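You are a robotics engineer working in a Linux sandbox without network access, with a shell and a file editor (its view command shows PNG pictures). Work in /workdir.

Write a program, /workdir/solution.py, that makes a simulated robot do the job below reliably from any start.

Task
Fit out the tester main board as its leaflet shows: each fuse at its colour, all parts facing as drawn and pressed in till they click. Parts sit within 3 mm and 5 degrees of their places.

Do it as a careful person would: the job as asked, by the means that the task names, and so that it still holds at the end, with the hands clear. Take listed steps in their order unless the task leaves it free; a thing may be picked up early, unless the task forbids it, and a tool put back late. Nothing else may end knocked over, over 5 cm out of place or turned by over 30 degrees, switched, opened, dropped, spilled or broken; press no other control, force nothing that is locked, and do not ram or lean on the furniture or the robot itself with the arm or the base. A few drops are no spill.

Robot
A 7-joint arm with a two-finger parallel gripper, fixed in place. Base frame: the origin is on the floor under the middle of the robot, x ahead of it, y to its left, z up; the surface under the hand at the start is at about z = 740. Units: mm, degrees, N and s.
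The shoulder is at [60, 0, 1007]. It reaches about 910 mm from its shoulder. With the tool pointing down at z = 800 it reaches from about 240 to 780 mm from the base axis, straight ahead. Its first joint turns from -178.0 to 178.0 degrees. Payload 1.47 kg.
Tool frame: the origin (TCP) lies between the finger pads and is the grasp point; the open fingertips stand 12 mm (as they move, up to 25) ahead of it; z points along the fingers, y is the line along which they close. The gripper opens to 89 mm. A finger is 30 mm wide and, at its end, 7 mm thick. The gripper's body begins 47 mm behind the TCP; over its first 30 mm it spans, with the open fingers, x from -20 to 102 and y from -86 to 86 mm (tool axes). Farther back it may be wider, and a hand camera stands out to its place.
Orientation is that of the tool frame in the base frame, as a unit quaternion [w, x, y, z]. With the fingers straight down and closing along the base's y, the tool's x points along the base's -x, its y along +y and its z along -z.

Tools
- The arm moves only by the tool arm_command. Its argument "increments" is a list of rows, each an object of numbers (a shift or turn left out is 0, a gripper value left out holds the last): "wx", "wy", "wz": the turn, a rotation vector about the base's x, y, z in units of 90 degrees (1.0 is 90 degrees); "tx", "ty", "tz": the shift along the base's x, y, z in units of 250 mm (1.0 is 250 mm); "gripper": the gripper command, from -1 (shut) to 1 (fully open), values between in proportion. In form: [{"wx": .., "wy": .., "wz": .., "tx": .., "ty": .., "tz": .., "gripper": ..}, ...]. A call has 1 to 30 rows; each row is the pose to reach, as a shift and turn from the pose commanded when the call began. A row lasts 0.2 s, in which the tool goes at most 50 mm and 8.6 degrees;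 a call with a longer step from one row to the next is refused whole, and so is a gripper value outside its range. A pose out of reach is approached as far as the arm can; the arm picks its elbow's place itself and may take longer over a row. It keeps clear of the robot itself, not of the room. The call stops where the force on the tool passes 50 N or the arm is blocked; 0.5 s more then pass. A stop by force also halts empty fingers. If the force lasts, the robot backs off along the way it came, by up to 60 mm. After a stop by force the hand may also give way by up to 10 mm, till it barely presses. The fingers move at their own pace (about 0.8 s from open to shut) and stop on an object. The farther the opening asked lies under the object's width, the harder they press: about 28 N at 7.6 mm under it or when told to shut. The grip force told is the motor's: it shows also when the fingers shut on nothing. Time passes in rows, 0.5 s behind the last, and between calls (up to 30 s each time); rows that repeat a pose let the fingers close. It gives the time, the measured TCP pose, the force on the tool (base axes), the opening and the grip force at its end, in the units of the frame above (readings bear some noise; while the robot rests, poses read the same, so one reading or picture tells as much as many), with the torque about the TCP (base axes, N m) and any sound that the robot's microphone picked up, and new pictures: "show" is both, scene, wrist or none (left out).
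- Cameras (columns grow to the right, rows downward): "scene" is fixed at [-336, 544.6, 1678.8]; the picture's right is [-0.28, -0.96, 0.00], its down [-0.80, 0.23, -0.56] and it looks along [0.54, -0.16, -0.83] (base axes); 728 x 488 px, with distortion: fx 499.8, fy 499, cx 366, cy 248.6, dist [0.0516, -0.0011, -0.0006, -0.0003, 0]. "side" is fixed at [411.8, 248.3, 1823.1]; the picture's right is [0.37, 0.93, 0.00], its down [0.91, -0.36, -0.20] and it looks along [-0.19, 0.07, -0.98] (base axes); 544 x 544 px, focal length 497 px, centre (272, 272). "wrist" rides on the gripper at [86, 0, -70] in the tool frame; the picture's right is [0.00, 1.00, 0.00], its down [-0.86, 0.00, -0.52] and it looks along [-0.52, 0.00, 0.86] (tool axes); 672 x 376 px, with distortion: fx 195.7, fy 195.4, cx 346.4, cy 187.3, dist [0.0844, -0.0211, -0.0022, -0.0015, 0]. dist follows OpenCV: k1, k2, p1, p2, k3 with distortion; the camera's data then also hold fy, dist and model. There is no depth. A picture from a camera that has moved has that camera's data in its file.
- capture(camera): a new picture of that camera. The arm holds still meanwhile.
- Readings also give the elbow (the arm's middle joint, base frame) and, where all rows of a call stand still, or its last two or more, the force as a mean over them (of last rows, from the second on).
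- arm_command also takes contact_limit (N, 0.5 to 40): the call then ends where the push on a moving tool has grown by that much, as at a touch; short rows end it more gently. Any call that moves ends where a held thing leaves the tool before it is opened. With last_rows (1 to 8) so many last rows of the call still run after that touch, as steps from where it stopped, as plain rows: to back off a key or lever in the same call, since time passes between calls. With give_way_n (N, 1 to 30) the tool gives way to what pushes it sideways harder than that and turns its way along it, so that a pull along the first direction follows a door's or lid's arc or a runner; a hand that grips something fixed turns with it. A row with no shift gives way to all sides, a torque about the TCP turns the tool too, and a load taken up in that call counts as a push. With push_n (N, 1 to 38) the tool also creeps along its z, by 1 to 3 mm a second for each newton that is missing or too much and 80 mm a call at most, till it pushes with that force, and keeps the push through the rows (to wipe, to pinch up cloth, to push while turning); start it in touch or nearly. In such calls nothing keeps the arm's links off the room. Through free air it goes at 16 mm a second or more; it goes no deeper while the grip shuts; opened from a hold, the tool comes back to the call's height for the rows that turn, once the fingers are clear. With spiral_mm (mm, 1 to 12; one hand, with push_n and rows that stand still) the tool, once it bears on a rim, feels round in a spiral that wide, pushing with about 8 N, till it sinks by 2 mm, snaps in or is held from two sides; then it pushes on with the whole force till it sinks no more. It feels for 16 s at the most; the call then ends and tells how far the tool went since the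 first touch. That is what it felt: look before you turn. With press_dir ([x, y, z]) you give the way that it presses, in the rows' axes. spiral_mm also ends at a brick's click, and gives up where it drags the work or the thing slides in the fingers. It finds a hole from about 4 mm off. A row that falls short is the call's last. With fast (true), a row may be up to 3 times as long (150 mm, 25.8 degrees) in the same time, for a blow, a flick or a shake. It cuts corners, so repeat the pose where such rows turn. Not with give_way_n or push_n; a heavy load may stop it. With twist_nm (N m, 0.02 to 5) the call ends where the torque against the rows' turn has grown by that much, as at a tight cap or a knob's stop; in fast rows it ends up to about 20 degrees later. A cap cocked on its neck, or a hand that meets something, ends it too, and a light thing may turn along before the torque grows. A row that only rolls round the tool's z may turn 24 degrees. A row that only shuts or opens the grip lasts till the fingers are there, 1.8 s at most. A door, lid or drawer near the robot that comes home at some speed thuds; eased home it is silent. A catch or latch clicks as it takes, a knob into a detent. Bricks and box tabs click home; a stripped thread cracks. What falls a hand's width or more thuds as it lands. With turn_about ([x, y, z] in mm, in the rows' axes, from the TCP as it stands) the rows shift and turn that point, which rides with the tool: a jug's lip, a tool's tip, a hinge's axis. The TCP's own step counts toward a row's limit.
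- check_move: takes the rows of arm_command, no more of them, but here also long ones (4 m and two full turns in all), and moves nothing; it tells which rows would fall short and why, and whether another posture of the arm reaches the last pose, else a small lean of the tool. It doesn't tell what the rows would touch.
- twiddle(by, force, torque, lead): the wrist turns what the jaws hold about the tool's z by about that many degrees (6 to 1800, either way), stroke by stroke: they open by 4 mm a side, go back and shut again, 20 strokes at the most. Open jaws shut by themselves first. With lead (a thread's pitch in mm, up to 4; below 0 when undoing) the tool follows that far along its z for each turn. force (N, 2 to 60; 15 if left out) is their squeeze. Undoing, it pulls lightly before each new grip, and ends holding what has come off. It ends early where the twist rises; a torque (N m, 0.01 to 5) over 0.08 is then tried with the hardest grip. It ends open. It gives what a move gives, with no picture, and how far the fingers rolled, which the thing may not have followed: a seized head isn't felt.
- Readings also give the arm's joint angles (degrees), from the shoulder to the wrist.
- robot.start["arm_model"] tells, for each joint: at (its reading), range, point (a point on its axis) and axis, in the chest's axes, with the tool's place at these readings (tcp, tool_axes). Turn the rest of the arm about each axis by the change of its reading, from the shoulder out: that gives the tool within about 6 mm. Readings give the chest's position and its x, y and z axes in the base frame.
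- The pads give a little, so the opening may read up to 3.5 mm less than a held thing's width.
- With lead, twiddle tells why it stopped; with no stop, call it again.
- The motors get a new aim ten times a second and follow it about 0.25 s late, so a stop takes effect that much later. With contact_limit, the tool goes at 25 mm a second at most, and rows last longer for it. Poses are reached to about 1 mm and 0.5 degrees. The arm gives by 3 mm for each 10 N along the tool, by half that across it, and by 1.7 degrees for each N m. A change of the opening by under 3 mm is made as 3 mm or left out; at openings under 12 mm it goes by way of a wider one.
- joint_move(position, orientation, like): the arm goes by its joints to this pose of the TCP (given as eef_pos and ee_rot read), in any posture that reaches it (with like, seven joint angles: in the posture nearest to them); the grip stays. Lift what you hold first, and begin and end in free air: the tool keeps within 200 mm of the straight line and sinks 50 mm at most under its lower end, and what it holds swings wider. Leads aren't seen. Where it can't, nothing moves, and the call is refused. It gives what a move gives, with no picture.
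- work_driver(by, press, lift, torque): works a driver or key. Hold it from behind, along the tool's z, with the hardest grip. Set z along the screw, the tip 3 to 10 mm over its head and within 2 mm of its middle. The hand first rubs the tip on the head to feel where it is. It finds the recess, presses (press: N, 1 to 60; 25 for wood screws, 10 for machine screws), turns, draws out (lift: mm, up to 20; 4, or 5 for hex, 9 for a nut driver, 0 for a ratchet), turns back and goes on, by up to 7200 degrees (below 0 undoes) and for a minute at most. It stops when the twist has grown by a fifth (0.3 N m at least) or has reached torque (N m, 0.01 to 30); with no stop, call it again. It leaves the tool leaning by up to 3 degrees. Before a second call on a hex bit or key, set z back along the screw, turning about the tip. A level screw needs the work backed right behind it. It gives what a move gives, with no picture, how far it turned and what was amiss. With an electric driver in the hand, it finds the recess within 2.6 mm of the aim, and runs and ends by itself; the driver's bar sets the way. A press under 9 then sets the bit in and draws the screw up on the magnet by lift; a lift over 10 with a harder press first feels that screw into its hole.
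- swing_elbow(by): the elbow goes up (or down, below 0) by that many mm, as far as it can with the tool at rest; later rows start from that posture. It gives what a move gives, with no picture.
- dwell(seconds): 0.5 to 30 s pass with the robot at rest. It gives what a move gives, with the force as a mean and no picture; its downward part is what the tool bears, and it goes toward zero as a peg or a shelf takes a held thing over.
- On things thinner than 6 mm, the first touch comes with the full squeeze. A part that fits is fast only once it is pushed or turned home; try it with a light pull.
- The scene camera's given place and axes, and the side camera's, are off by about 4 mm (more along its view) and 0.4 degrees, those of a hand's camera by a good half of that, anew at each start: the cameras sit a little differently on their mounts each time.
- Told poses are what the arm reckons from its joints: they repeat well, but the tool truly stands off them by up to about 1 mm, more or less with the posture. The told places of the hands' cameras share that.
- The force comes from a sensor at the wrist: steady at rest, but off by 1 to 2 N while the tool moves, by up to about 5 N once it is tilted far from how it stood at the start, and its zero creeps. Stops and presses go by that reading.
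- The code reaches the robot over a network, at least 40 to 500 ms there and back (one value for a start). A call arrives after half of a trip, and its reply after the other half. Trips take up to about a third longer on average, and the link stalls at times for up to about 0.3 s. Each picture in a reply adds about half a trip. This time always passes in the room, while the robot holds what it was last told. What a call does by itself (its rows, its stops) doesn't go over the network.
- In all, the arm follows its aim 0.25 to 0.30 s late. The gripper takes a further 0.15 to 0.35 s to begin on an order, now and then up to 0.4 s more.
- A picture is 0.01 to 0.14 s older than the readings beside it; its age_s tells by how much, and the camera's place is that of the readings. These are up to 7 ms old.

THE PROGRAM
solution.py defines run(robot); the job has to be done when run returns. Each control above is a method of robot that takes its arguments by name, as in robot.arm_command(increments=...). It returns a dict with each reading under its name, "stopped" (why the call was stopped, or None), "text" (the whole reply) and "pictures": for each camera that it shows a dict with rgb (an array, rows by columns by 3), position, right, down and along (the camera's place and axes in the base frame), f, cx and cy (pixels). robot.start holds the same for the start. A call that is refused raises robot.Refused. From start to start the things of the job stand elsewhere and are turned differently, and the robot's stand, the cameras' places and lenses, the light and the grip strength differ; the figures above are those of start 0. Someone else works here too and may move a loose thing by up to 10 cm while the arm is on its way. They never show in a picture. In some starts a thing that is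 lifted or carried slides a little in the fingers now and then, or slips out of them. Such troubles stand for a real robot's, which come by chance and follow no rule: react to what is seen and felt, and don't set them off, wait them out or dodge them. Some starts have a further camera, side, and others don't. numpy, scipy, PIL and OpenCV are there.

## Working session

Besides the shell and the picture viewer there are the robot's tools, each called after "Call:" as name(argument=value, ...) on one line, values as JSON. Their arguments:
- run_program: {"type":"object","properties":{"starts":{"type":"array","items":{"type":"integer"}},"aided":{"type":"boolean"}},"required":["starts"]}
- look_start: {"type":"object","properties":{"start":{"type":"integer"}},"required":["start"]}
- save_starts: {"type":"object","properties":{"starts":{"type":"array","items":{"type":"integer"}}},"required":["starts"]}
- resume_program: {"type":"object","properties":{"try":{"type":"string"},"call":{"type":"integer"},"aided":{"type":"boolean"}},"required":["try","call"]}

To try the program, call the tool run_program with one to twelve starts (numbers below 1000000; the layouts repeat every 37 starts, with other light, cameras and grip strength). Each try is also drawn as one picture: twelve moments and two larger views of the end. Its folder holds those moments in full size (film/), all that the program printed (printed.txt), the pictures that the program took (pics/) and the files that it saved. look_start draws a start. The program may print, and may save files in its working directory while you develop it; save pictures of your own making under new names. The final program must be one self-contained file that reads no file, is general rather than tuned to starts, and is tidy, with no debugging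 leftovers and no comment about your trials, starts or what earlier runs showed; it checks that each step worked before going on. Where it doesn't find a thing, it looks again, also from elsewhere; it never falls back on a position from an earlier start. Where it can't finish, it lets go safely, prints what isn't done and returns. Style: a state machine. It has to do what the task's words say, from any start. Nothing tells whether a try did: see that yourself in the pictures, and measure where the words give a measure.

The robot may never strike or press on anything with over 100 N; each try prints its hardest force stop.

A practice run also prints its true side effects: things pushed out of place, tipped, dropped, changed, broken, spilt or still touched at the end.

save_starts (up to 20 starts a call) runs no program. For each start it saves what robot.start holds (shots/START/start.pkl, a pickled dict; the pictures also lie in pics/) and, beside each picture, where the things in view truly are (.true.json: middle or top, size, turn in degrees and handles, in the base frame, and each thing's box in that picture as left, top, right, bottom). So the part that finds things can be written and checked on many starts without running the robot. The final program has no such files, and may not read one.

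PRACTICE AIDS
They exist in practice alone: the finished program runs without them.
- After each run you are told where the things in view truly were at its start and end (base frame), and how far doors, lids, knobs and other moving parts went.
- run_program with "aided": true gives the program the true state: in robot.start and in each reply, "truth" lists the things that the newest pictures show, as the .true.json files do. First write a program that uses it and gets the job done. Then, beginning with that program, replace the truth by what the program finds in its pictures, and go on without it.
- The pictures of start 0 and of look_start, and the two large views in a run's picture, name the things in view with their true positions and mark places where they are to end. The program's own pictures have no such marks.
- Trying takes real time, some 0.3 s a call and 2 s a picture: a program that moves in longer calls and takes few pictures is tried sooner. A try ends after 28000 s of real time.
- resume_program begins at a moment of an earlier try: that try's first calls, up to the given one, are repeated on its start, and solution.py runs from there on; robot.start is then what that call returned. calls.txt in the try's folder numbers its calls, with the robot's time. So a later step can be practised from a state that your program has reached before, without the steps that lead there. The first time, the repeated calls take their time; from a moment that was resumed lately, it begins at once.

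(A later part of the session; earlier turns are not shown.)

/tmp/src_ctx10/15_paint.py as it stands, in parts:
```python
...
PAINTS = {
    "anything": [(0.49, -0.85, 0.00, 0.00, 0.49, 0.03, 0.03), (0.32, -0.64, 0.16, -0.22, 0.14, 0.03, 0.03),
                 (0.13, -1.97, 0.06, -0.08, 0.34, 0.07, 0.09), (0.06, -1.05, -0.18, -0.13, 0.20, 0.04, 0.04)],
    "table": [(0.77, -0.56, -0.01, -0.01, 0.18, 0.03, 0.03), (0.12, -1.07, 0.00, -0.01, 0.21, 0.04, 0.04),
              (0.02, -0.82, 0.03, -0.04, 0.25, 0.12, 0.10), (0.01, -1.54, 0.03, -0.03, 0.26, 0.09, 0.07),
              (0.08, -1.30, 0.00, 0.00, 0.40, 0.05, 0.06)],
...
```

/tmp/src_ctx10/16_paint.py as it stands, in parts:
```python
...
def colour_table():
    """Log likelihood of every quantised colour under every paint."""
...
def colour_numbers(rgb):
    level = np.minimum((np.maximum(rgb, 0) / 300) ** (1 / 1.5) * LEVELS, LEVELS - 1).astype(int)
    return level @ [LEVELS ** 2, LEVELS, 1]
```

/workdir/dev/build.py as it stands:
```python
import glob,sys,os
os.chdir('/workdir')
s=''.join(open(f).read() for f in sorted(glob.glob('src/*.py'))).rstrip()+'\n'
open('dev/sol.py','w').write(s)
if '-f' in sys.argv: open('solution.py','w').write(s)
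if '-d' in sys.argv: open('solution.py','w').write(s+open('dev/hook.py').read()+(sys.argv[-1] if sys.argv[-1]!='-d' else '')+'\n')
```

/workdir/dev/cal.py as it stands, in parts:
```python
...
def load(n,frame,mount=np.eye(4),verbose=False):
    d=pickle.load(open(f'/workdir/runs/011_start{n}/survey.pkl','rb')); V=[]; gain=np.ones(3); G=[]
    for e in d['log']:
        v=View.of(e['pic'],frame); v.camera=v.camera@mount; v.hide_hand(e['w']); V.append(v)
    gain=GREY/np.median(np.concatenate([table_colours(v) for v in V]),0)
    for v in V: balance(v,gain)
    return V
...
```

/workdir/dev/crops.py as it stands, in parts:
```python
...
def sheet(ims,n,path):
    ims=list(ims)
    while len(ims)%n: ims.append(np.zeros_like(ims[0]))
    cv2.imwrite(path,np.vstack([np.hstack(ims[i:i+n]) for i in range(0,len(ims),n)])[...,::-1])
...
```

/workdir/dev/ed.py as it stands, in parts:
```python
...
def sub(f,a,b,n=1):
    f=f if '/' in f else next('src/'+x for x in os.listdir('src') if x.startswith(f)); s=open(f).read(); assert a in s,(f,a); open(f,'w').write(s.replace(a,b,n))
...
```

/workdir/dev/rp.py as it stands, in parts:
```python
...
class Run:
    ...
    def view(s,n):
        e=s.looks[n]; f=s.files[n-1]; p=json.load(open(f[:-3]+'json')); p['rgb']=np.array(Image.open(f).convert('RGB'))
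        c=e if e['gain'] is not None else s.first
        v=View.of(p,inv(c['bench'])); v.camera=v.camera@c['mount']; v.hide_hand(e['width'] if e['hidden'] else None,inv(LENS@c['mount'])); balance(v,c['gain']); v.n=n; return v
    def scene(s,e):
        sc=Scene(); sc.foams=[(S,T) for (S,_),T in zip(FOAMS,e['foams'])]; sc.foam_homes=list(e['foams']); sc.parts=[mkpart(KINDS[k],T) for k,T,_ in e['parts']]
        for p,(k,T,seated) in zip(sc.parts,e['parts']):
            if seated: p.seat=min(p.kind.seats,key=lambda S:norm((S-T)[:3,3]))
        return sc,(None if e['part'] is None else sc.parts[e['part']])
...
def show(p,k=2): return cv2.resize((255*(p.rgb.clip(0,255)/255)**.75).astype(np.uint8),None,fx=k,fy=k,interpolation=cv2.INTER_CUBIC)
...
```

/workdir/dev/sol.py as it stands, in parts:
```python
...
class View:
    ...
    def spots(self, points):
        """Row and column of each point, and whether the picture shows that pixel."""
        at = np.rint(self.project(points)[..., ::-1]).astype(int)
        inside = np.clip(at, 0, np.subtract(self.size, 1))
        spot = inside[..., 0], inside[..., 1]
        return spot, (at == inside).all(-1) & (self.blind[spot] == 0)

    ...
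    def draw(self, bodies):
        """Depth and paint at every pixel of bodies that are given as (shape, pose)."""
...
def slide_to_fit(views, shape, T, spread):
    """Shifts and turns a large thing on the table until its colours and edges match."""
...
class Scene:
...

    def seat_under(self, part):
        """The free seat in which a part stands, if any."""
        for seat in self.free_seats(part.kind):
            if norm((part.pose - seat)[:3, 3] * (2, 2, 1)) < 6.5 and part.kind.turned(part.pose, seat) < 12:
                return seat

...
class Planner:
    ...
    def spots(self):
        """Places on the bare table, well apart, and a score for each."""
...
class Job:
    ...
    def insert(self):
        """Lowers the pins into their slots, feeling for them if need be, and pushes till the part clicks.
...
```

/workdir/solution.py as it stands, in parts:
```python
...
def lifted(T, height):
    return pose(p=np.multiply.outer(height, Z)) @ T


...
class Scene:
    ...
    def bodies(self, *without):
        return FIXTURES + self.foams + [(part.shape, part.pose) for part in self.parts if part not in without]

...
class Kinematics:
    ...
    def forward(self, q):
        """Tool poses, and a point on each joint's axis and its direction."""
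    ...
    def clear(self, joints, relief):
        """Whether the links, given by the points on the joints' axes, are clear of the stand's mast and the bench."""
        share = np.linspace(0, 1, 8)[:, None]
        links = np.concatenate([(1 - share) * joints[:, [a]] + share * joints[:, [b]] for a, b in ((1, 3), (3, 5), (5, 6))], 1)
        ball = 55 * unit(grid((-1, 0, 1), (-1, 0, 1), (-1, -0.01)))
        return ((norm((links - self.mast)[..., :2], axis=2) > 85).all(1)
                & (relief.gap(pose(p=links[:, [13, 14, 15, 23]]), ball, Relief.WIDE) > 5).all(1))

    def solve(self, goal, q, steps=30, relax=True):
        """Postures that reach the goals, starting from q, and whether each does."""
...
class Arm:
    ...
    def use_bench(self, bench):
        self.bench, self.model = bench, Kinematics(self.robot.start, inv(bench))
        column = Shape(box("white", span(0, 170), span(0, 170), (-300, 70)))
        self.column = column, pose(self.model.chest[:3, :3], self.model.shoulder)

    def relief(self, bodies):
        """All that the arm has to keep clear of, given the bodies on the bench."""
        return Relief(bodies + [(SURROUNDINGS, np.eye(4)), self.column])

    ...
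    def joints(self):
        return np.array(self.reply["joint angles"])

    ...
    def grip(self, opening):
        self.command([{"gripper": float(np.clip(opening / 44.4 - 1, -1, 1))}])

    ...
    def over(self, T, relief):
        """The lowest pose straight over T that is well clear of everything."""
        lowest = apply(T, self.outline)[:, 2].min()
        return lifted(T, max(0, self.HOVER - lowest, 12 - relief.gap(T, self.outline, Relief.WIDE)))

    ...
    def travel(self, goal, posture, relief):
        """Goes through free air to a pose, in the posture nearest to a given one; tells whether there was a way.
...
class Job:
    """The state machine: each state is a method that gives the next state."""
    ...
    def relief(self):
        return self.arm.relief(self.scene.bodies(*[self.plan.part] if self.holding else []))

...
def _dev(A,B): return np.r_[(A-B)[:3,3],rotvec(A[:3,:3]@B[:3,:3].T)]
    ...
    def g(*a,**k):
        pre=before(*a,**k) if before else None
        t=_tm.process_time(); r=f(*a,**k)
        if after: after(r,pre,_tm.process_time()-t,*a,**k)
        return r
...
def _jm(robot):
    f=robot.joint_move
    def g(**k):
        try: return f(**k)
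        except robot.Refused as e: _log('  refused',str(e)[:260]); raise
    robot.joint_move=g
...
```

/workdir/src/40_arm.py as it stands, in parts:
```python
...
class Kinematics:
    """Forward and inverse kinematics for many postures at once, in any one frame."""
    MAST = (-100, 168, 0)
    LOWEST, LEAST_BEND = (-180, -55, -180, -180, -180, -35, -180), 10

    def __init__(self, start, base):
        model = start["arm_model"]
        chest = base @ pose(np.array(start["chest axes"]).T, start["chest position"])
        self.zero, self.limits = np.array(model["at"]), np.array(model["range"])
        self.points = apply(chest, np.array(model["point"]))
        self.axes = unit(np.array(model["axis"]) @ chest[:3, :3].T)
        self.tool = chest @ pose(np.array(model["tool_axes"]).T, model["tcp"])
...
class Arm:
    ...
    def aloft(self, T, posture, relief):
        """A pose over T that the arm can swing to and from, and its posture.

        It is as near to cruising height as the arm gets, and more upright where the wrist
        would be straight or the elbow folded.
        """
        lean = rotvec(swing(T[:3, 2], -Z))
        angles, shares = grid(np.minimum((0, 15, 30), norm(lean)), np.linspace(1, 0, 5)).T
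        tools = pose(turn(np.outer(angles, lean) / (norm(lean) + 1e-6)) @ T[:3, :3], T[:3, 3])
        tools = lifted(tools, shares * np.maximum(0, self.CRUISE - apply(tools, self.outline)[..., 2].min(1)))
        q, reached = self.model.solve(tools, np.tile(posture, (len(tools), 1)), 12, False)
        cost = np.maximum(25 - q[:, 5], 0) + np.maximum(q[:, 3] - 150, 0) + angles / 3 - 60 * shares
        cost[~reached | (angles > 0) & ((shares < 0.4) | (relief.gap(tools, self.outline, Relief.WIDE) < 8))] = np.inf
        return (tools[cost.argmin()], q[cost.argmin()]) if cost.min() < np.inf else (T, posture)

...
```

```bash
cd /workdir; export OMP_NUM_THREADS=1 OPENBLAS_NUM_THREADS=1
cat > /tmp/t12.py <<'E'
def run(robot):
    import pickle,ast
    _jm(robot)
    j=Job(robot); a=j.arm; B=pickle.load(open('/workdir/dev/scenes.pkl','rb'))[14][1]; a.use_bench(B)
    rel=a.relief(j.scene.bodies()); a.grip(29)
    Q=[]
    for l in open('/tmp/refusals.txt'):
        w=l.split()
        for s in w[2:0:-1]:
            q=np.array(ast.literal_eval(s),float)
            if q[5]<25 and all(abs(q-p).max()>12 for p in Q): Q.append(q)
    for q in Q:
        T=a.model.forward(q[None])[0][0]; g=a.over(lifted(T,-60),rel)
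        if g[2,3]>200 or not(-380<g[0,3]<360 and -170<g[1,3]<120): continue
        (q1,),(ok,)=a.model.solve(g,q[None],12,False); t=a.reply['time']
        try: r=a.travel(g,q1,rel)
        except Trouble as e: r=e
        print(r,ok,g[:3,3].round().astype(int).tolist(),q1.round().astype(int).tolist(),a.joints.round().astype(int).tolist(),abs(_dev(a.tool,g)).max().round(1),round(a.reply['time']-t),flush=True)
_J.clear()
E
python3 dev/build.py -d "$(cat /tmp/t12.py)"; tail -3 solution.py
```

```text
        except Trouble as e: r=e
        print(r,ok,g[:3,3].round().astype(int).tolist(),q1.round().astype(int).tolist(),a.joints.round().astype(int).tolist(),abs(_dev(a.tool,g)).max().round(1),round(a.reply['time']-t),flush=True)
_J.clear()
```

Call:
run_program(starts=[14])

```text
start 14: the program ran to its end; ended at 122 s after 52 calls; force stops 0; side effects: none; picture: runs/042_start14/film.png
truly, at the start (base frame, mm): load module middle [296.0, -300.0, 754.0], turned 57.0 degrees; load module middle [297.0, -198.0, 754.0], turned -10.0 degrees; load module middle [298.0, -144.0, 754.0], turned 46.0 degrees; load module middle [563.0, -266.0, 754.0], turned -103.0 degrees; blue relay middle [338.0, 124.0, 760.0], turned -86.0 degrees; blue relay middle [549.0, 261.0, 751.0], turned 6.0 degrees; blue relay middle [352.0, -14.0, 765.0], turned -177.0 degrees; blue relay middle [315.0, 370.0, 751.0], turned 117.0 degrees; green blade fuse middle [383.0, 243.0, 765.0], turned -90.0 degrees; red blade fuse middle [420.0, 307.0, 765.0], turned -90.0 degrees; yellow blade fuse middle [497.0, 195.0, 744.0], turned -38.0 degrees; orange blade fuse middle [583.0, 349.0, 744.0], turned 167.0 degrees; green terminal block middle [361.0, -352.0, 747.0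], turned -122.0 degrees; green terminal block middle [272.0, -46.0, 747.0], turned 153.0 degrees; green terminal block middle [519.0, -141.0, 747.0], turned 93.0 degrees; green terminal block middle [280.0, -238.0, 747.0], turned 4.0 degrees
truly, at the end (base frame, mm): load module middle [296.0, -300.0, 754.0], turned 57.0 degrees; load module middle [297.0, -198.0, 754.0], turned -10.0 degrees; load module middle [298.0, -144.0, 754.0], turned 46.0 degrees; load module middle [563.0, -266.0, 754.0], turned -103.0 degrees; blue relay middle [338.0, 124.0, 760.0], turned -86.0 degrees; blue relay middle [549.0, 261.0, 751.0], turned 6.0 degrees; blue relay middle [352.0, -14.0, 765.0], turned -177.0 degrees; blue relay middle [315.0, 370.0, 751.0], turned 117.0 degrees; green blade fuse middle [383.0, 243.0, 765.0], turned -90.0 degrees; red blade fuse middle [420.0, 307.0, 765.0], turned -90.0 degrees; yellow blade fuse middle [497.0, 195.0, 744.0], turned -38.0 degrees; orange blade fuse middle [583.0, 349.0, 744.0], turned 167.0 degrees; green terminal block middle [361.0, -352.0, 747.0], turned -122.0 degrees; green terminal block middle [272.0, -46.0, 747.0], turned 153.0 degrees; green terminal block middle [519.0, -141.0, 747.0], turned 93.0 degrees; green terminal block middle [280.0, -238.0, 747.0], turned 4.0 degrees
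True True [-298, -53, 77] [-3, 8, 41, 137, -151, 1, -37] [3, 8, 36, 137, -153, 1, -34] 0.5 7
True True [-316, -152, 81] [42, -7, 19, 157, -130, 23, 66] [44, -7, 15, 156, -132, 23, 67] 0.7 6
True True [-301, -104, 86] [91, -6, -47, 152, 89, 23, 43] [89, -6, -45, 152, 89, 24, 43] 0.7 7
True True [-298, -61, 77] [96, 8, -44, 138, 150, 1, 40] [91, 8, -40, 137, 154, 0, 35] 0.4 6
True True [-340, -94, 77] [34, 6, 12, 138, -139, 3, -41] [124, 34, -84, 152, -57, -34, -108] 0.4 9
True True [-328, -162, 80] [41, -7, 17, 157, -17, 10, -84] [43, -7, 15, 157, -17, 10, -84] 1.0 5
True True [-132, 119, 118] [18, 6, -2, 135, 51, 19, 105] [19, 6, -3, 135, 50, 20, 105] 1.1 8
True True [-242, -42, 77] [-4, 0, 31, 149, -96, -2, -87] [117, -20, -88, 150, -98, 16, -93] 0.6 10
True True [-206, 56, 77] [28, 7, -2, 140, -69, 13, -89] [40, 8, -15, 140, -66, 11, -91] 0.4 5
True True [-150, 56, 77] [9, 4, 8, 144, -75, 9, -91] [29, 4, -12, 144, -73, 8, -92] 1.2 4
True True [-296, -41, 77] [20, 5, 20, 142, -132, 11, 140] [29, 4, 12, 142, -133, 10, 141] 0.8 7
True True [-93, 54, 82] [12, 1, 1, 146, -141, 14, -28] [13, 1, 1, 146, -142, 14, -27] 0.3 8
True True [-196, 3, 81] [17, 0, 10, 146, -136, 11, 54] [14, 0, 13, 146, -136, 11, 55] 0.6 6
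True True [-95, 58, 77] [-5, 3, 12, 147, -79, 3, -95] [-4, 2, 11, 147, -82, 3, -93] 0.7 6
True True [-100, -41, 77] [-41, -28, 86, 155, 142, 0, 87] [-42, -28, 85, 155, 146, 0, 82] 0.4 8
True True [7, -45, 77] [31, -22, -46, 165, -134, 7, -64] [34, -23, -49, 165, -133, 8, -66] 0.9 8
True True [6, -46, 77] [-35, -25, 58, 165, 136, 7, 72] [-35, -25, 58, 165, 137, 7, 70] 0.7 8
False True [5, -44, 82] [32, -26, -43, 168, -152, 15, -45] [11, -25, 15, 165, 116, -11, 86] 42.6 1
```

```bash
cd /workdir; cat runs/042_start14/log.txt | cut -c1-200; tail -8 runs/042_start14/calls.txt | cut -c1-250
```

```text
  swing True [8,-2,15,140,-11,28,-148] [31,-2,-8,140,-12,28,-148] []
45 104.6 s arm_command
46 105.8 s arm_command
47 111.5 s joint_move
48 112.8 s arm_command
49 114.2 s arm_command
50 119.3 s joint_move
51 120.9 s arm_command
52 122.2 s arm_command
```

```bash
cd /workdir; grep -n -A40 "HANG$" runs/040_start94/log.txt | cut -c1-170 | head -130
```

```text
94:  HANG
95-  wait 1194.20 [-240,-76,50] F [0.2,0.4,-0.6] w 29.30
96-  wait 1322.80 [-240,-76,51] F [0.2,0,-0.3] w 29.30
97-  wait 1448.70 [-240,-75,51] F [0,0.1,-0.7] w 29.30
98-  HANG done 323.80
99-  inhand 110 [-0.4,-0.3,-0.4,0,0,0] c 1.18 e 0.20 a 688 w 29.90 [1.8,1.8,2.3,2.1]
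100-  ease left 33.11 [-1.2,0.3,33] F [-0.3,-0.7,-1] stopped in row 1: the force on the tool chang
101-  TROUBLE something is in the way of the green fuse [-110,-20.2,91] w 29.70 stopped in row 1: the force on the tool changed by as much as was asked; the commanded pos
102-  replan BACK
103-  ease left 15.06 [-0.6,0.1,15] F [-0.3,-0.5,-1.1] stopped in row 4: the force on the tool chang
104-  EXAMINE [-245,-75,10.9] [111, 112, 113] cpu0 dropped []
105-    [0.1,-1.5,2.1,1.8,-0.7,0.6] green fuse [-245,-76,13] [-0,0,1] q 4.11 l 2290
106-  EXAMINE [-108,-20,14.7] [114, 115, 116] cpu0 dropped []
107-  EXAMINE [-241,-75,47] [117, 118, 119] cpu1 dropped []
108-    [-0.1,0.1,-0,-0,0.1,-0.4] green fuse [-245,-76,13] [-0,0,1] q 4.06 l 2381
109-[1551s] PLAN green fuse [-245,-76,13] up[-0.0,0.0,1.0] x h12 +14 -2>0 s3.6 IN -108 cpu0
110-  confirm 120 True [0.2,0.2,1.3] q [4.3,4.3] a 527
111:  HANG
112-  wait 1665.20 [-242,-77,52] F [0.1,0.4,-0.7] w 29.30
113-  wait 1794.00 [-241,-77,51] F [0,-0.1,-0.7] w 29.30
114-  wait 1919.90 [-241,-77,52] F [0.1,-0.1,-0.7] w 29.30
115-  wait 2045.70 [-241,-77,53] F [-0,-0.1,-0.7] w 29.30
116-  wait 2171.90 [-241,-77,52] F [0.1,0,-0.7] w 29.30
117-  HANG done 701.60
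118-  inhand 121 [-0.5,-0.2,-0.5,0,0,0] c 1.40 e 0.27 a 689 w 29.90 [2.2,2.2,2.4,2.5]
119-  ease left 34.52 [-0.4,-1.1,35] F [-0.9,-1.4,0.9] stopped in row 1: the force on the tool chang
120-  TROUBLE something is in the way of the green fuse [-110,-20.5,93] w 29.70 stopped in row 1: the force on the tool changed by as much as was asked; the commanded pos
121-  replan BACK
122-  ease left 12.55 [0.2,-0.6,12.5] F [-0.1,-0.4,-0.9] stopped in row 5: the force on the tool chang
123-  EXAMINE [-245,-76,13] [122, 123, 124] cpu1 dropped []
124-    [-1.6,-1.8,3.8,0.7,0.4,-0.5] green fuse [-246,-78,16.8] [-0,0,1] q 3.98 l 2271
125-  EXAMINE [-108,-20,14.7] [125, 126, 127] cpu0 dropped []
126-  EXAMINE [-241,-77,48] [128, 129, 130] cpu1 dropped []
127-    [-0.1,0.1,-0.2,0.1,0,0.1] green fuse [-246,-78,16.6] [-0.1,0,1] q 3.85 l 2201
128-[2337s] PLAN green fuse [-246,-78,17] up[-0.1,0.0,1.0] x h12 +14 -3>0 s3.6 IN -108 cpu0
129-  confirm 131 True [0.1,0,0.4] q [3.9,3.9] a 567
130:  HANG
131-  wait 2390.70 [-240,-76,52] F [0.2,0,-0.3] w 29.30
132-  wait 2519.70 [-241,-76,52] F [0.2,-0.2,-0.3] w 29.30
133-  wait 2645.80 [-241,-77,51] F [0.5,-0.2,-0.2] w 29.30
134-  wait 2771.60 [-241,-76,52] F [0.7,-0.3,-0] w 29.30
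135-  HANG done 450.00
136-  inhand 132 [-0.4,0.8,-0.4,0,0,0] c 1.49 e 0.32 a 687 w 29.90 [2.4,2.4,2.8,3]
137-  ease left 36.16 [-0.9,-0.8,36] F [-1.3,-1.7,2.3] stopped in row 1: the force on the tool chang
138-  TROUBLE something is in the way of the green fuse [-110,-20.5,95] w 29.70 stopped in row 1: the force on the tool changed by as much as was asked; the commanded pos
139-  replan BACK
140-  ease left 11.60 [0.6,-0.2,11.6] F [0.5,-1.2,0.3] stopped in row 5: the force on the tool chang
141-  EXAMINE [-246,-78,16.6] [133, 134, 135] cpu1 dropped []
142-    [-2.3,-1.1,2.5,0.5,0.3,-0.5] green fuse [-249,-79,19.1] [-0.1,-0,1] q 3.98 l 2314
143-  EXAMINE [-108,-20,14.7] [136, 137, 138] cpu0 dropped []
144-  EXAMINE [-241,-76,48] [139, 140, 141] cpu1 dropped []
145-    [-0,-0.1,-0,-0.3,-0.2,-0.3] green fuse [-249,-79,19.1] [-0.1,-0,1] q 3.95 l 2337
146-SURVEY 19 parts 17 cpu11 missing [] mount [1.9,0.2,4,-0,-0,-0]
147-[2980s] PLAN green fuse [-249,-79,19] up[-0.1,-0.0,1.0] x h12 +14 3>0 s3.6 IN -108 cpu0
148-  confirm 161 True [0.3,0,0.3] q [3.8,3.8] a 589
149:  HANG
150-  wait 3105.50 [-242,-77,52] F [0.2,-0,-0.8] w 29.30
151-  wait 3234.20 [-242,-77,52] F [0.1,-0,-1.1] w 29.30
152-  wait 3360.30 [-241,-77,50] F [0.4,-0.1,-1.2] w 29.30
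153-  HANG done 449.60
154-  inhand 162 [-0.2,0.2,-0.1,0,0,0] c 1.37 e 0.56 a 687 w 29.30 [2.9,2.9,3.1]
155-  push True 30 from [-0.6,0.1,9.7] to [-0.6,0.1,0.2,0.2,0.1,0.2] 11s Fmax [1.6,-3.3,15.6] 
156-  EXAMINE [-241,-77,47] [163, 164, 165] cpu0 dropped []
157-[3501s] PLAN red fuse [-291,-18,10] up[-0.0,0.0,1.0] x h12 +14 1>0 s3.7 IN -52 cpu1 q 4.09 l 2167
158-  confirm 166 True [8.2,3.5,-0.9] q [0.6,3.8] a 520
159-[3510s] PLAN red fuse [-283,-15,10] up[-0.0,0.0,1.0] x h12 +14 1>0 s3.7 IN -52 cpu1 q 4.09 l 2167
160-  confirm 167 True [0.2,-0.1,0.4] q [3.5,3.5] a 527
161-  inhand 168 [0.1,-0.1,0.1,0,0,0] c 1.08 e 0.52 a 688 w 29.30 [2.5,2.5,2.5]
162-  push True 30 from [-0.1,-0,9.4] to [-0.1,-0.2,-0.1,0.2,-0,0.2] 11s Fmax [1.4,-3.7,14.6] 
163-[3554s] PLAN orange fuse [-351,-147,-11] up[0.0,1.0,0.1] x h11 +14 -3>-3 s-1.4 park[-348,-121]up[0,1,0] cpu1 q 3.96 l 2759
164-  confirm 169 True [0.3,0.1,-0.4] q [4,4] a 816
165-  inhand 170 [-0.2,0.4,-0.1,0,0,0] c 0.18 e 0.66 a 743 w 29.30 [1.9,1.9,2.2,2.2]
166-[3585s] PLAN yellow fuse [-16,-138,-11] up[-0.0,1.0,0.1] x h11 +14 -3>-3 s-1.5 park[-10,-126]up[0,1,0] cpu1 q 3.87 l 2941
167-  confirm 171 True [-0.1,0.2,0.7] q [3.5,3.5] a 817
168-  inhand 172 [-0.3,-0.1,-0.3,0,0,0] c 2.06 e 0.68 a 743 w 29.30 [4.1,4.1,4.2]
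169-[3615s] PLAN orange fuse [-350,-125,-11] up[0.0,1.0,0.1] x h7 +14 49>-37 s-2.4 IN 60 cpu1
170-  confirm 173 True [-0.3,-0.5,-0.1] q [4.1,4.1] a 816
171-  inhand 174 [0.3,0.5,0.2,0,0,0] c 0.44 e 0.74 a 816 w 29.30 [2.4,2.4,2.4,2.5]
172-  push True 30 from [-0.5,-0.7,9.7] to [-0.5,-0.2,-0.7,0.3,0,0] 11s Fmax [-0.9,-2.6,14.4] 
173-[3665s] PLAN yellow fuse [-10,-130,-11] up[0.0,1.0,0.1] x h7 +14 -34>52 s-3.9 IN 4 cpu0
174-  confirm 175 True [-0.2,1.6,-0.2] q [4.2,4.2] a 614
175-  refused it found no way there; nothing moved
176-  swing False [26,3,30,137,-141,15,147] [53,-14,3,157,-66,7,-104] []
177-  inhand 176 [-0.2,-0.1,-0.2,0,0,0] c 2.47 e 0.56 a 265 w 29.30 [2.5,2.5,2]
178-  push True 30 from [0.4,0.3,9.9] to [-0,0.7,-1.1,0,-0.5,-0.2] 13s Fmax [0.1,-2.8,14.7] 
179-[3714s] PLAN terminal block [160,-125,-7] up[0.0,1.0,0.0] x h11 +14 -30>60 s-0.7 park[90,-130]up[0,0,1] cpu1
180-  confirm 177 True [0.4,1.5,-0.4] q [4.5,4.5] a 794
181-  inhand 178 [-0.2,0.1,-0.2,-0,0,-0] c 2.23 e 0.57 a 547 w 31.20 [3.2,2.7,3.4]
182-[3747s] PLAN terminal block [90,-130,0] up[0.0,0.0,1.0] x h16 +14 0>0 s4.3 IN -108 cpu1
183-  confirm 179 True [-1.1,-0.4,-0] q [4.7,4.7] a 731
184-  inhand 180 [-3.1,0.6,2.9,-0,0.9,-0] c 2.51 e 0.50 a 810 w 30.80 [3.2,2.8,4.1,3.7]
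185-  replan terminal block [89,-130,0] up[0.0,0.0,1.0] x h16 +14 -1>-1 s4.3 IN -108
186-  inhand 181 [-0,-0.2,-0,0,0,0] c 2.55 e 0.48 a 810 w 30.80 [4.1,3.6,4.1]
187-  push False 30 from [-0,0.3,5.9] to [-0.3,-1.5,-4.4,-0.1,-0.3,-0.2] 20s Fmax [0.5,-2.4,28.5] 
188-  PRESS False 32 from [-0.1,0.8,8.3] to [-0,0.8,-4.7,0,0,0] 8s Fmax [-0,-0,0.1] 
189-  EXAMINE [-108,-58,16.4] [182, 183, 184] cpu2 dropped [('terminal block', [-107.0, -58.0, 16.0], np.float64(0.6))]
```

```bash
cd /workdir; for s in 75 83; do grep -n -B3 -A32 "HANG$" runs/040_start$s/log.txt | cut -c1-150 | head -50; done
```

```text
82-  push True 30 from [-0.5,0.2,9.9] to [-0.4,0,0.6,0.5,-0.1,-0.3] 10s Fmax [0.5,-2.7,15.4] 
83-[832s] PLAN orange fuse [-275,-47,11] up[-0.0,-0.0,1.0] x h12 +14 0>0 s3.6 IN 60 cpu0 q 3.95 l 1680
84-  confirm 67 True [-0.1,-0.1,-0.6] q [4.6,4.6] a 527
85:  HANG
86-  TROUBLE the part slipped out of the fingers [-273,-46,51] w 0.00  [77,49,4,72,-4,59,-60]
87-  !! stopped in row 1: the held thing left the tool; the commanded pose is now the measured one [] [-273,-46,52] w 0.00 F [0.1,0,0.1] [77,49,4,72,-
88-  EXAMINE [-273,-46,0] [68, 69, 70] cpu1 dropped []
89-    new orange fuse [-249,-41,18.5] [-0,-0,1] q 3.95 l 2152
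90-  EXAMINE [-272,-47,47] [71, 72, 73] cpu0 dropped []
91-    [-0.2,-0.3,-0,-0.9,0.4,0.1] orange fuse [-249,-42,18.4] [-0,-0,1] q 3.94 l 2412
92-[906s] PLAN red fuse [-340,-125,-9] up[-0.0,1.0,0.0] x h11 +14 -3>-3 s-1.5 park[-105,-126]up[0,1,0] cpu0 q 4.11 l 3205
93-  confirm 74 True [-0.6,0.1,0.1] q [4.1,4.1] a 812
94-  inhand 75 [0.3,-1.1,0.2,0,0,0] c 1.55 e 0.67 a 743 w 29.20 [3.5,3.5,3.2]
95-[933s] PLAN orange fuse [-249,-42,18] up[-0.0,-0.0,1.0] x h12 +14 -6>-8 s3.3 IN 60 cpu1
96-  confirm 76 True [-0.3,0.3,0.3] q [3.8,3.8] a 624
97:  HANG
98-  TROUBLE the part slipped out of the fingers [-279,-46,51] w 0.00  [79,49,-0,73,8,57,113]
99-  !! stopped in row 1: the held thing left the tool; the commanded pose is now the measured one [] [-279,-46,52] w 0.00 F [0,0.3,0.3] [79,49,-0,73,
100-  EXAMINE [-279,-46,0] [77, 78, 79] cpu2 dropped []
101-    new orange fuse [-254,-48,18.6] [-0,-0,1] q 4.19 l 2047
102-  EXAMINE [-278,-46,47] [80, 81, 82] cpu1 dropped []
103-    [-0.1,-0,0.1,0.1,-0.3,0] orange fuse [-254,-48,18.7] [-0,-0,1] q 4.10 l 2350
104-[1008s] PLAN orange fuse [-254,-48,19] up[-0.0,-0.0,1.0] x h11 +14 17>15 s2.0 IN 60 cpu1
105-  confirm 83 True [-0.9,0.3,-0.1] q [3.9,3.9] a 399
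106:  HANG
107-  wait 1056.70 [-285,-41,51] F [0.1,-0.2,0.5] w 29.20
108-  wait 1182.60 [-285,-42,55] F [-0.5,-0.1,7] w 29.20
109-  wait 1307.00 [-286,-41,55] F [-0.4,-0.5,5.6] w 29.20
110-  HANG done 318.60
111-  TROUBLE stopped while lifting [-285,-42,79] w 29.20  [87,73,-6,23,-7,94,122]
112-  ease left 15.60 [-0.1,0.4,15.6] F [-0.3,0.1,0.7] stopped in row 4: the force on the tool chang
113-  EXAMINE [-255,-48,18.7] [84, 85, 86] cpu2 dropped []
114-    [5.1,0.2,-4.1,19.2,-83,1.4] orange fuse [-254,-49,10.5] [0,-1,0.1] q 4.38 l 2487
115-  EXAMINE [60,-20,14.7] [87, 88, 89] cpu0 dropped []
116-  EXAMINE [-285,-41,47] [90, 91, 92] cpu2 dropped []
117-    [-0,0.1,0.1,-0,-0,-0.1] orange fuse [-254,-49,10.6] [0,-1,0.1] q 4.54 l 3949
118-SURVEY 19 parts 17 cpu6 missing [] mount [0.4,-0.8,-4.2,0,0.3,-0.1]
119-[1486s] PLAN red fuse [-105,-130,-11] up[0.0,1.0,0.1] x h7 +14 42>-45 s-2.8 IN -52 cpu1
120-  confirm 112 True [-0.6,-0.5,0.8] q [4.2,4.2] a 823
121-  refused it found no way there; nothing moved
122-  swing False [66,13,-8,125,-102,9,-67] [67,1,3,140,-90,16,109] []
123-  inhand 113 [-0.1,-0.2,-0.1,0,0,0] c 0.63 e 0.75 a 822 w 29.20 [2.7,2.7,2.7]
124-  push True 30 from [-0,0.8,9.5] to [-0.4,0.6,0.3,0.1,-0.3,-0.1] 11s Fmax [0.6,-2.9,14.5] 
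125-[1542s] PLAN green fuse [-197,-153,-9] up[-0.0,-1.0,0.0] z h5 +14 3>3 s-5.2 park[-142,-134]up[0,-1,0] cpu0 q 3.66 l 2650
126-  confirm 114 True [0.3,0.2,-0.9] q [4.4,4.4] a 803
127-  WIDTH 22.30 33.90
128-  PUT_ASIDE
129-  PUT_ASIDE done 0.00
130-  EXAMINE [-130,-130,-10.5] [115, 116, 117] cpu3 dropped []
131-    [-9.7,5.4,0,0,-0,-4.6] green fuse [-140,-125,-10.5] [-0,-1,0.1] q 3.53 l 3129
69-  push True 30 from [0.4,0.8,4.8] to [0.4,0.3,0.5,-0.1,-0.1,-0.2] 9s Fmax [1.2,-3.1,15.3] 
70-[832s] PLAN orange fuse [-277,34,11] up[0.0,0.0,1.0] x h12 +14 1>0 s3.7 IN 60 cpu1 q 4.05 l 1608
71-  confirm 60 True [0.1,0.6,-0.2] q [4,4] a 531
72:  HANG
73-  wait 882.80 [-280,34,51] F [-0.2,0,-0.3] w 29.10
74-  HANG done 103.20
75-  inhand 61 [-0.7,-0.3,-0.6,0,0,0] c 1.77 e 0.23 a 687 w 29.60 [2.5,2.5,2.9,2.6]
76-  ease left 32.60 [-1.1,0.5,33] F [0.3,0.8,-1.2] stopped in row 1: the force on the tool chang
77-  TROUBLE something is in the way of the orange fuse [59,-17.9,91] w 29.10 stopped in row 1: the force on the tool changed by as much as was asked;
78-  replan BACK
79-  ease left 19.96 [0.1,-0.2,20] F [0.3,0.3,-1.4] stopped in row 3: the force on the tool chang
80-  EXAMINE [-277,35,10.8] [62, 63, 64] cpu2 dropped []
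81-    [-4.1,0.7,0.6,-1.6,-0.3,1.3] orange fuse [-281,36,11.5] [-0,0,1] q 3.91 l 2043
82-    [-5.3,-1.8,-0.6,-0.5,2.8,5] controller [-331,36,-4.7] [0,0,1] q 2.79 l 1854
83-  EXAMINE [60,-20,14.7] [65, 66, 67] cpu0 dropped []
84-  EXAMINE [-280,35,47] [68, 69, 70] cpu1 dropped []
85-    [-0,-0.4,0,-0.8,0.1,-0.5] orange fuse [-281,35,11.5] [-0,0,1] q 3.91 l 2024
86-    [0,-0.2,-0,-0,0,0] controller [-331,36,-4.7] [-0,0,1] q 2.74 l 2033
87-[1029s] PLAN orange fuse [-281,35,12] up[-0.0,0.0,1.0] x h12 +14 2>0 s3.7 IN 60 cpu0
88-  confirm 71 True [0.4,0.4,0.8] q [4.1,4.1] a 527
89:  HANG
90-  wait 1115.80 [-280,36,52] F [0.5,0.1,-0.1] w 29.10
91-  wait 1242.50 [-280,36,51] F [0.5,0.4,-0.3] w 29.10
92-  wait 1369.20 [-279,36,51] F [0.8,0.1,-0.5] w 29.10
93-  wait 1495.90 [-280,36,51] F [0.3,0.1,-0.2] w 29.10
94-  wait 1622.60 [-280,36,52] F [0.5,0.7,-0.1] w 29.10
95-  wait 1749.30 [-280,36,51] F [0.4,0.2,-0.2] w 29.10
96-  wait 1875.50 [-279,35,51] F [0.6,0.2,-0.4] w 29.10
97-  wait 2002.00 [-280,36,51] F [0.5,0.2,0.1] w 29.10
98-  wait 2128.50 [-279,36,51] F [0.4,0.1,0.3] w 29.10
99-  wait 2255.20 [-280,36,51] F [0.4,0,0.7] w 29.10
100-  wait 2382.00 [-280,36,51] F [0.3,0.2,0.4] w 29.10
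101-  wait 2508.50 [-279,36,50] F [0.2,0.2,0.2] w 29.10
102-  wait 2635.00 [-280,35,51] F [0.1,0.5,0.5] w 29.10
103-  wait 2761.40 [-280,36,51] F [0.3,0.1,0.7] w 29.10
104-  wait 2887.80 [-279,35,51] F [0.6,0.1,0.7] w 29.10
105-  wait 3014.10 [-279,36,50] F [0.2,0.1,0.5] w 29.10
106-  wait 3140.50 [-279,37,51] F [0.3,0.3,0.6] w 29.10
107-  wait 3266.80 [-279,36,51] F [0.4,0.3,0.9] w 29.10
108-  HANG done 2223.90
109-  inhand 72 [1.1,0.2,1,0,0,0] c 1.89 e 0.40 a 683 w 29.10 [3,3,3.3]
110-  push True 30 from [0,0.3,10] to [0,0.3,1.5,0.4,-0.2,0] 10s Fmax [-0,-3,13.5] 
111-  EXAMINE [-280,36,47] [73, 74, 75] cpu2 dropped []
112-    [0.1,0.1,-0,-0,0,-0] controller [-331,36,-4.7] [-0,0,1] q 2.67 l 1768
113-[3319s] PLAN green fuse [-223,-52,10] up[0.0,0.0,1.0] x h12 +14 1>0 s3.7 IN -108 cpu1 q 3.26 l 1608
114-  confirm 76 True [-4,-0.2,0.9] q [2.5,3.8] a 528
115-[3331s] PLAN green fuse [-227,-52,10] up[0.0,0.0,1.0] x h12 +14 1>0 s3.7 IN -108 cpu1 q 3.26 l 1608
116-  confirm 77 True [-0.3,0,-0.4] q [3.9,3.9] a 526
117-  inhand 78 [-0.3,-0.1,-0.3,0,0,0] c 1.33 e 0.44 a 688 w 29.10 [2.5,2.5,2.4]
118-  push True 30 from [0,-0.2,9.2] to [-0.1,-0.3,0.3,-0.2,0.6,0.2] 12s Fmax [1.8,-3.5,15] 
```

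```bash
cd /workdir; export OMP_NUM_THREADS=1 OPENBLAS_NUM_THREADS=1; cut -c1-160 src/15_paint.py | head -12; cat src/16_paint.py
python3 - <<'E'
import sys; sys.path.insert(0,'dev')
from ed import *
sub('40','-180, -35, -180), 10','-180, -60, -180), 10')
sub('40','np.minimum((0, 15, 30), norm(lean))','np.minimum((0, 15, 30, 50), norm(lean))')
sub('40','np.maximum(25 - q[:, 5], 0)','np.maximum(25 - abs(q[:, 5]), 0)')
sub('34','''    def seat_under(self, part):''','''    def stray_pink(self, view):
        """How many pixels of a view are pink where no foam that lies on the table can show."""
        foams = [(shape, slide_to_fit([view], shape, T, 7) if view.spots(T[:3, 3])[1] else T) for shape, T in self.foams]
        pink = PAINTS.index("pink")
        stray = (colour_table().argmax(1)[colour_numbers(view.rgb)] == pink) & (view.draw(foams)[1] != pink)
        return cv2.erode(np.uint8(stray & (view.blind == 0)), np.ones((5, 5), np.uint8)).sum()

    def seat_under(self, part):''')
E
python3 dev/build.py; cd dev
cat > /tmp/p1.py <<'E'
from rp import *
import time
ims=[]
for d,ns in (('040_start94',(109,120,131,161,166,110,121,162)),('040_start83',(60,71,76,61,72)),('040_start75',(67,76,83))):
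    r=Run(d)
    for n in ns:
        e=r.looks[n]; sc,p=r.scene(e); v=r.view(n); t=time.time(); out=[sc.stray_pink(v)]; t=time.time()-t
        for h in (10,20,30):
            v.camera=lifted(v.camera,10) if 0 else lifted(v.camera,10); out.append(sc.stray_pink(v))
        print(d,n,e['tool'][:3,3].round(),[int(o) for o in out],round(t,1))
        if n in (109,110,60,61,67,83): ims.append(show(v,1))
sheet(ims,2,'/tmp/a.png')
E
python3 - < /tmp/p1.py
```

```text
# ---------------------------------------------------------------- colours

# How each paint looks when the table is mid grey: mixtures of normal distributions, given as
# weight, then mean and spread of (log brightness, log red/green, log blue/green).
PAINTS = {
    "anything": [(0.49, -0.85, 0.00, 0.00, 0.49, 0.03, 0.03), (0.32, -0.64, 0.16, -0.22, 0.14, 0.03, 0.03),
                 (0.13, -1.97, 0.06, -0.08, 0.34, 0.07, 0.09), (0.06, -1.05, -0.18, -0.13, 0.20, 0.04, 0.04)],
    "table": [(0.77, -0.56, -0.01, -0.01, 0.18, 0.03, 0.03), (0.12, -1.07, 0.00, -0.01, 0.21, 0.04, 0.04),
              (0.02, -0.82, 0.03, -0.04, 0.25, 0.12, 0.10), (0.01, -1.54, 0.03, -0.03, 0.26, 0.09, 0.07),
              (0.08, -1.30, 0.00, 0.00, 0.40, 0.05, 0.06)],
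PAINT = {name: i for i, name in enumerate(PAINTS)}
GREY, LEVELS = 150, 48


def tones(rgb):
    r, g, b = np.moveaxis(rgb / 255 + 0.06, -1, 0)
    return np.stack([np.log((r + g + b) / 3), np.log(r / g), np.log(b / g)], -1)


@lru_cache(None)
def colour_table():
    """Log likelihood of every quantised colour under every paint."""
    level = ((np.arange(LEVELS) + 0.5) / LEVELS) ** 1.5 * 300
    tone = tones(grid(level, level, level))[:, None]
    table = []
    for mixture in map(np.array, PAINTS.values()):
        weight, mean, spread = mixture[:, 0], mixture[:, 1:4], mixture[:, 4:]
        bells = np.exp(-0.5 * (((tone - mean) / spread) ** 2).sum(-1)) / spread.prod(1)
        table.append(np.log(bells @ weight + 0.3))
    return np.array(table, np.float32).T.copy()


def colour_numbers(rgb):
    level = np.minimum((np.maximum(rgb, 0) / 300) ** (1 / 1.5) * LEVELS, LEVELS - 1).astype(int)
    return level @ [LEVELS ** 2, LEVELS, 1]
Traceback (most recent call last):
  File "<stdin>", line 7, in <module>
  File "/workdir/dev/sol.py", line 909, in stray_pink
    pink = PAINTS.index("pink")
           ^^^^^^^^^^^^
AttributeError: 'dict' object has no attribute 'index'
```

View /tmp/a.png

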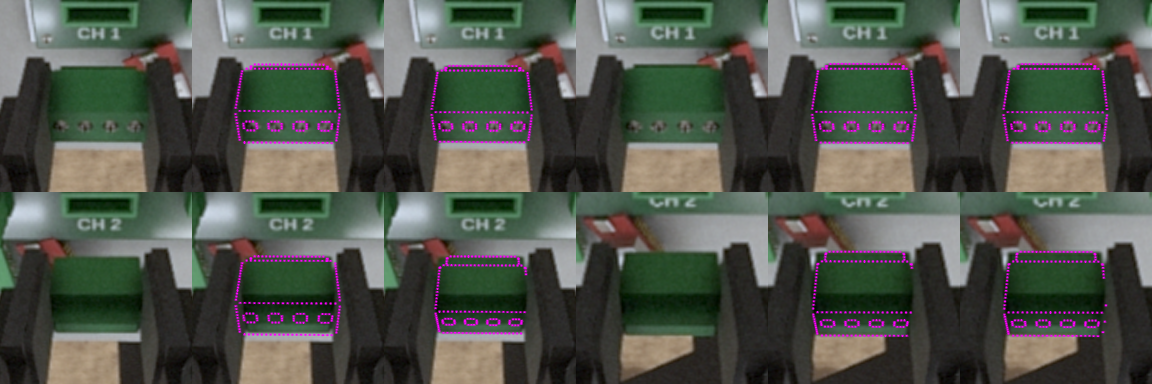

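```bash
cd /workdir; export OMP_NUM_THREADS=1 OPENBLAS_NUM_THREADS=1; sed -i 's/PAINTS.index("pink")/PAINT["pink"]/' src/34_parts.py; python3 dev/build.py; cd dev; python3 - < /tmp/p1.py
```

```text
040_start94 109 [-244.  -76.   72.] [0, 2589, 5231, 9105] 0.5
040_start94 120 [-244.  -79.   72.] [0, 2292, 4857, 7770] 0.1
040_start94 131 [-246.  -80.   73.] [0, 2177, 5142, 7993] 0.1
040_start94 161 [-247.  -82.   74.] [0, 2182, 4577, 7800] 0.1
040_start94 166 [-291.  -18.   71.] [0, 2546, 5140, 7448] 0.1
040_start94 110 [-110.  -20.   92.] [32664, 32378, 30894, 29729] 0.1
040_start94 121 [-112.  -21.   95.] [34144, 33566, 32926, 30905] 0.1
040_start94 162 [-110.  -20.   89.] [0, 2394, 4857, 6849] 0.1
040_start83 60 [-279.   34.   73.] [0, 832, 2602, 4168] 0.1
040_start83 71 [-281.   37.   73.] [0, 920, 2002, 4095] 0.1
040_start83 76 [-223.  -51.   71.] [0, 1127, 4520, 6700] 0.1
040_start83 61 [ 59. -18.  93.] [20083, 18564, 18942, 19368] 0.1
040_start83 72 [ 59. -19.  89.] [0, 1835, 3186, 5560] 0.1
040_start75 67 [-275.  -47.   72.] [0, 978, 2602, 4128] 0.1
040_start75 76 [-248.  -41.   74.] [1201, 4099, 7710, 10102] 0.1
040_start75 83 [-260.  -49.   76.] [646, 3439, 5387, 7258] 0.1
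```

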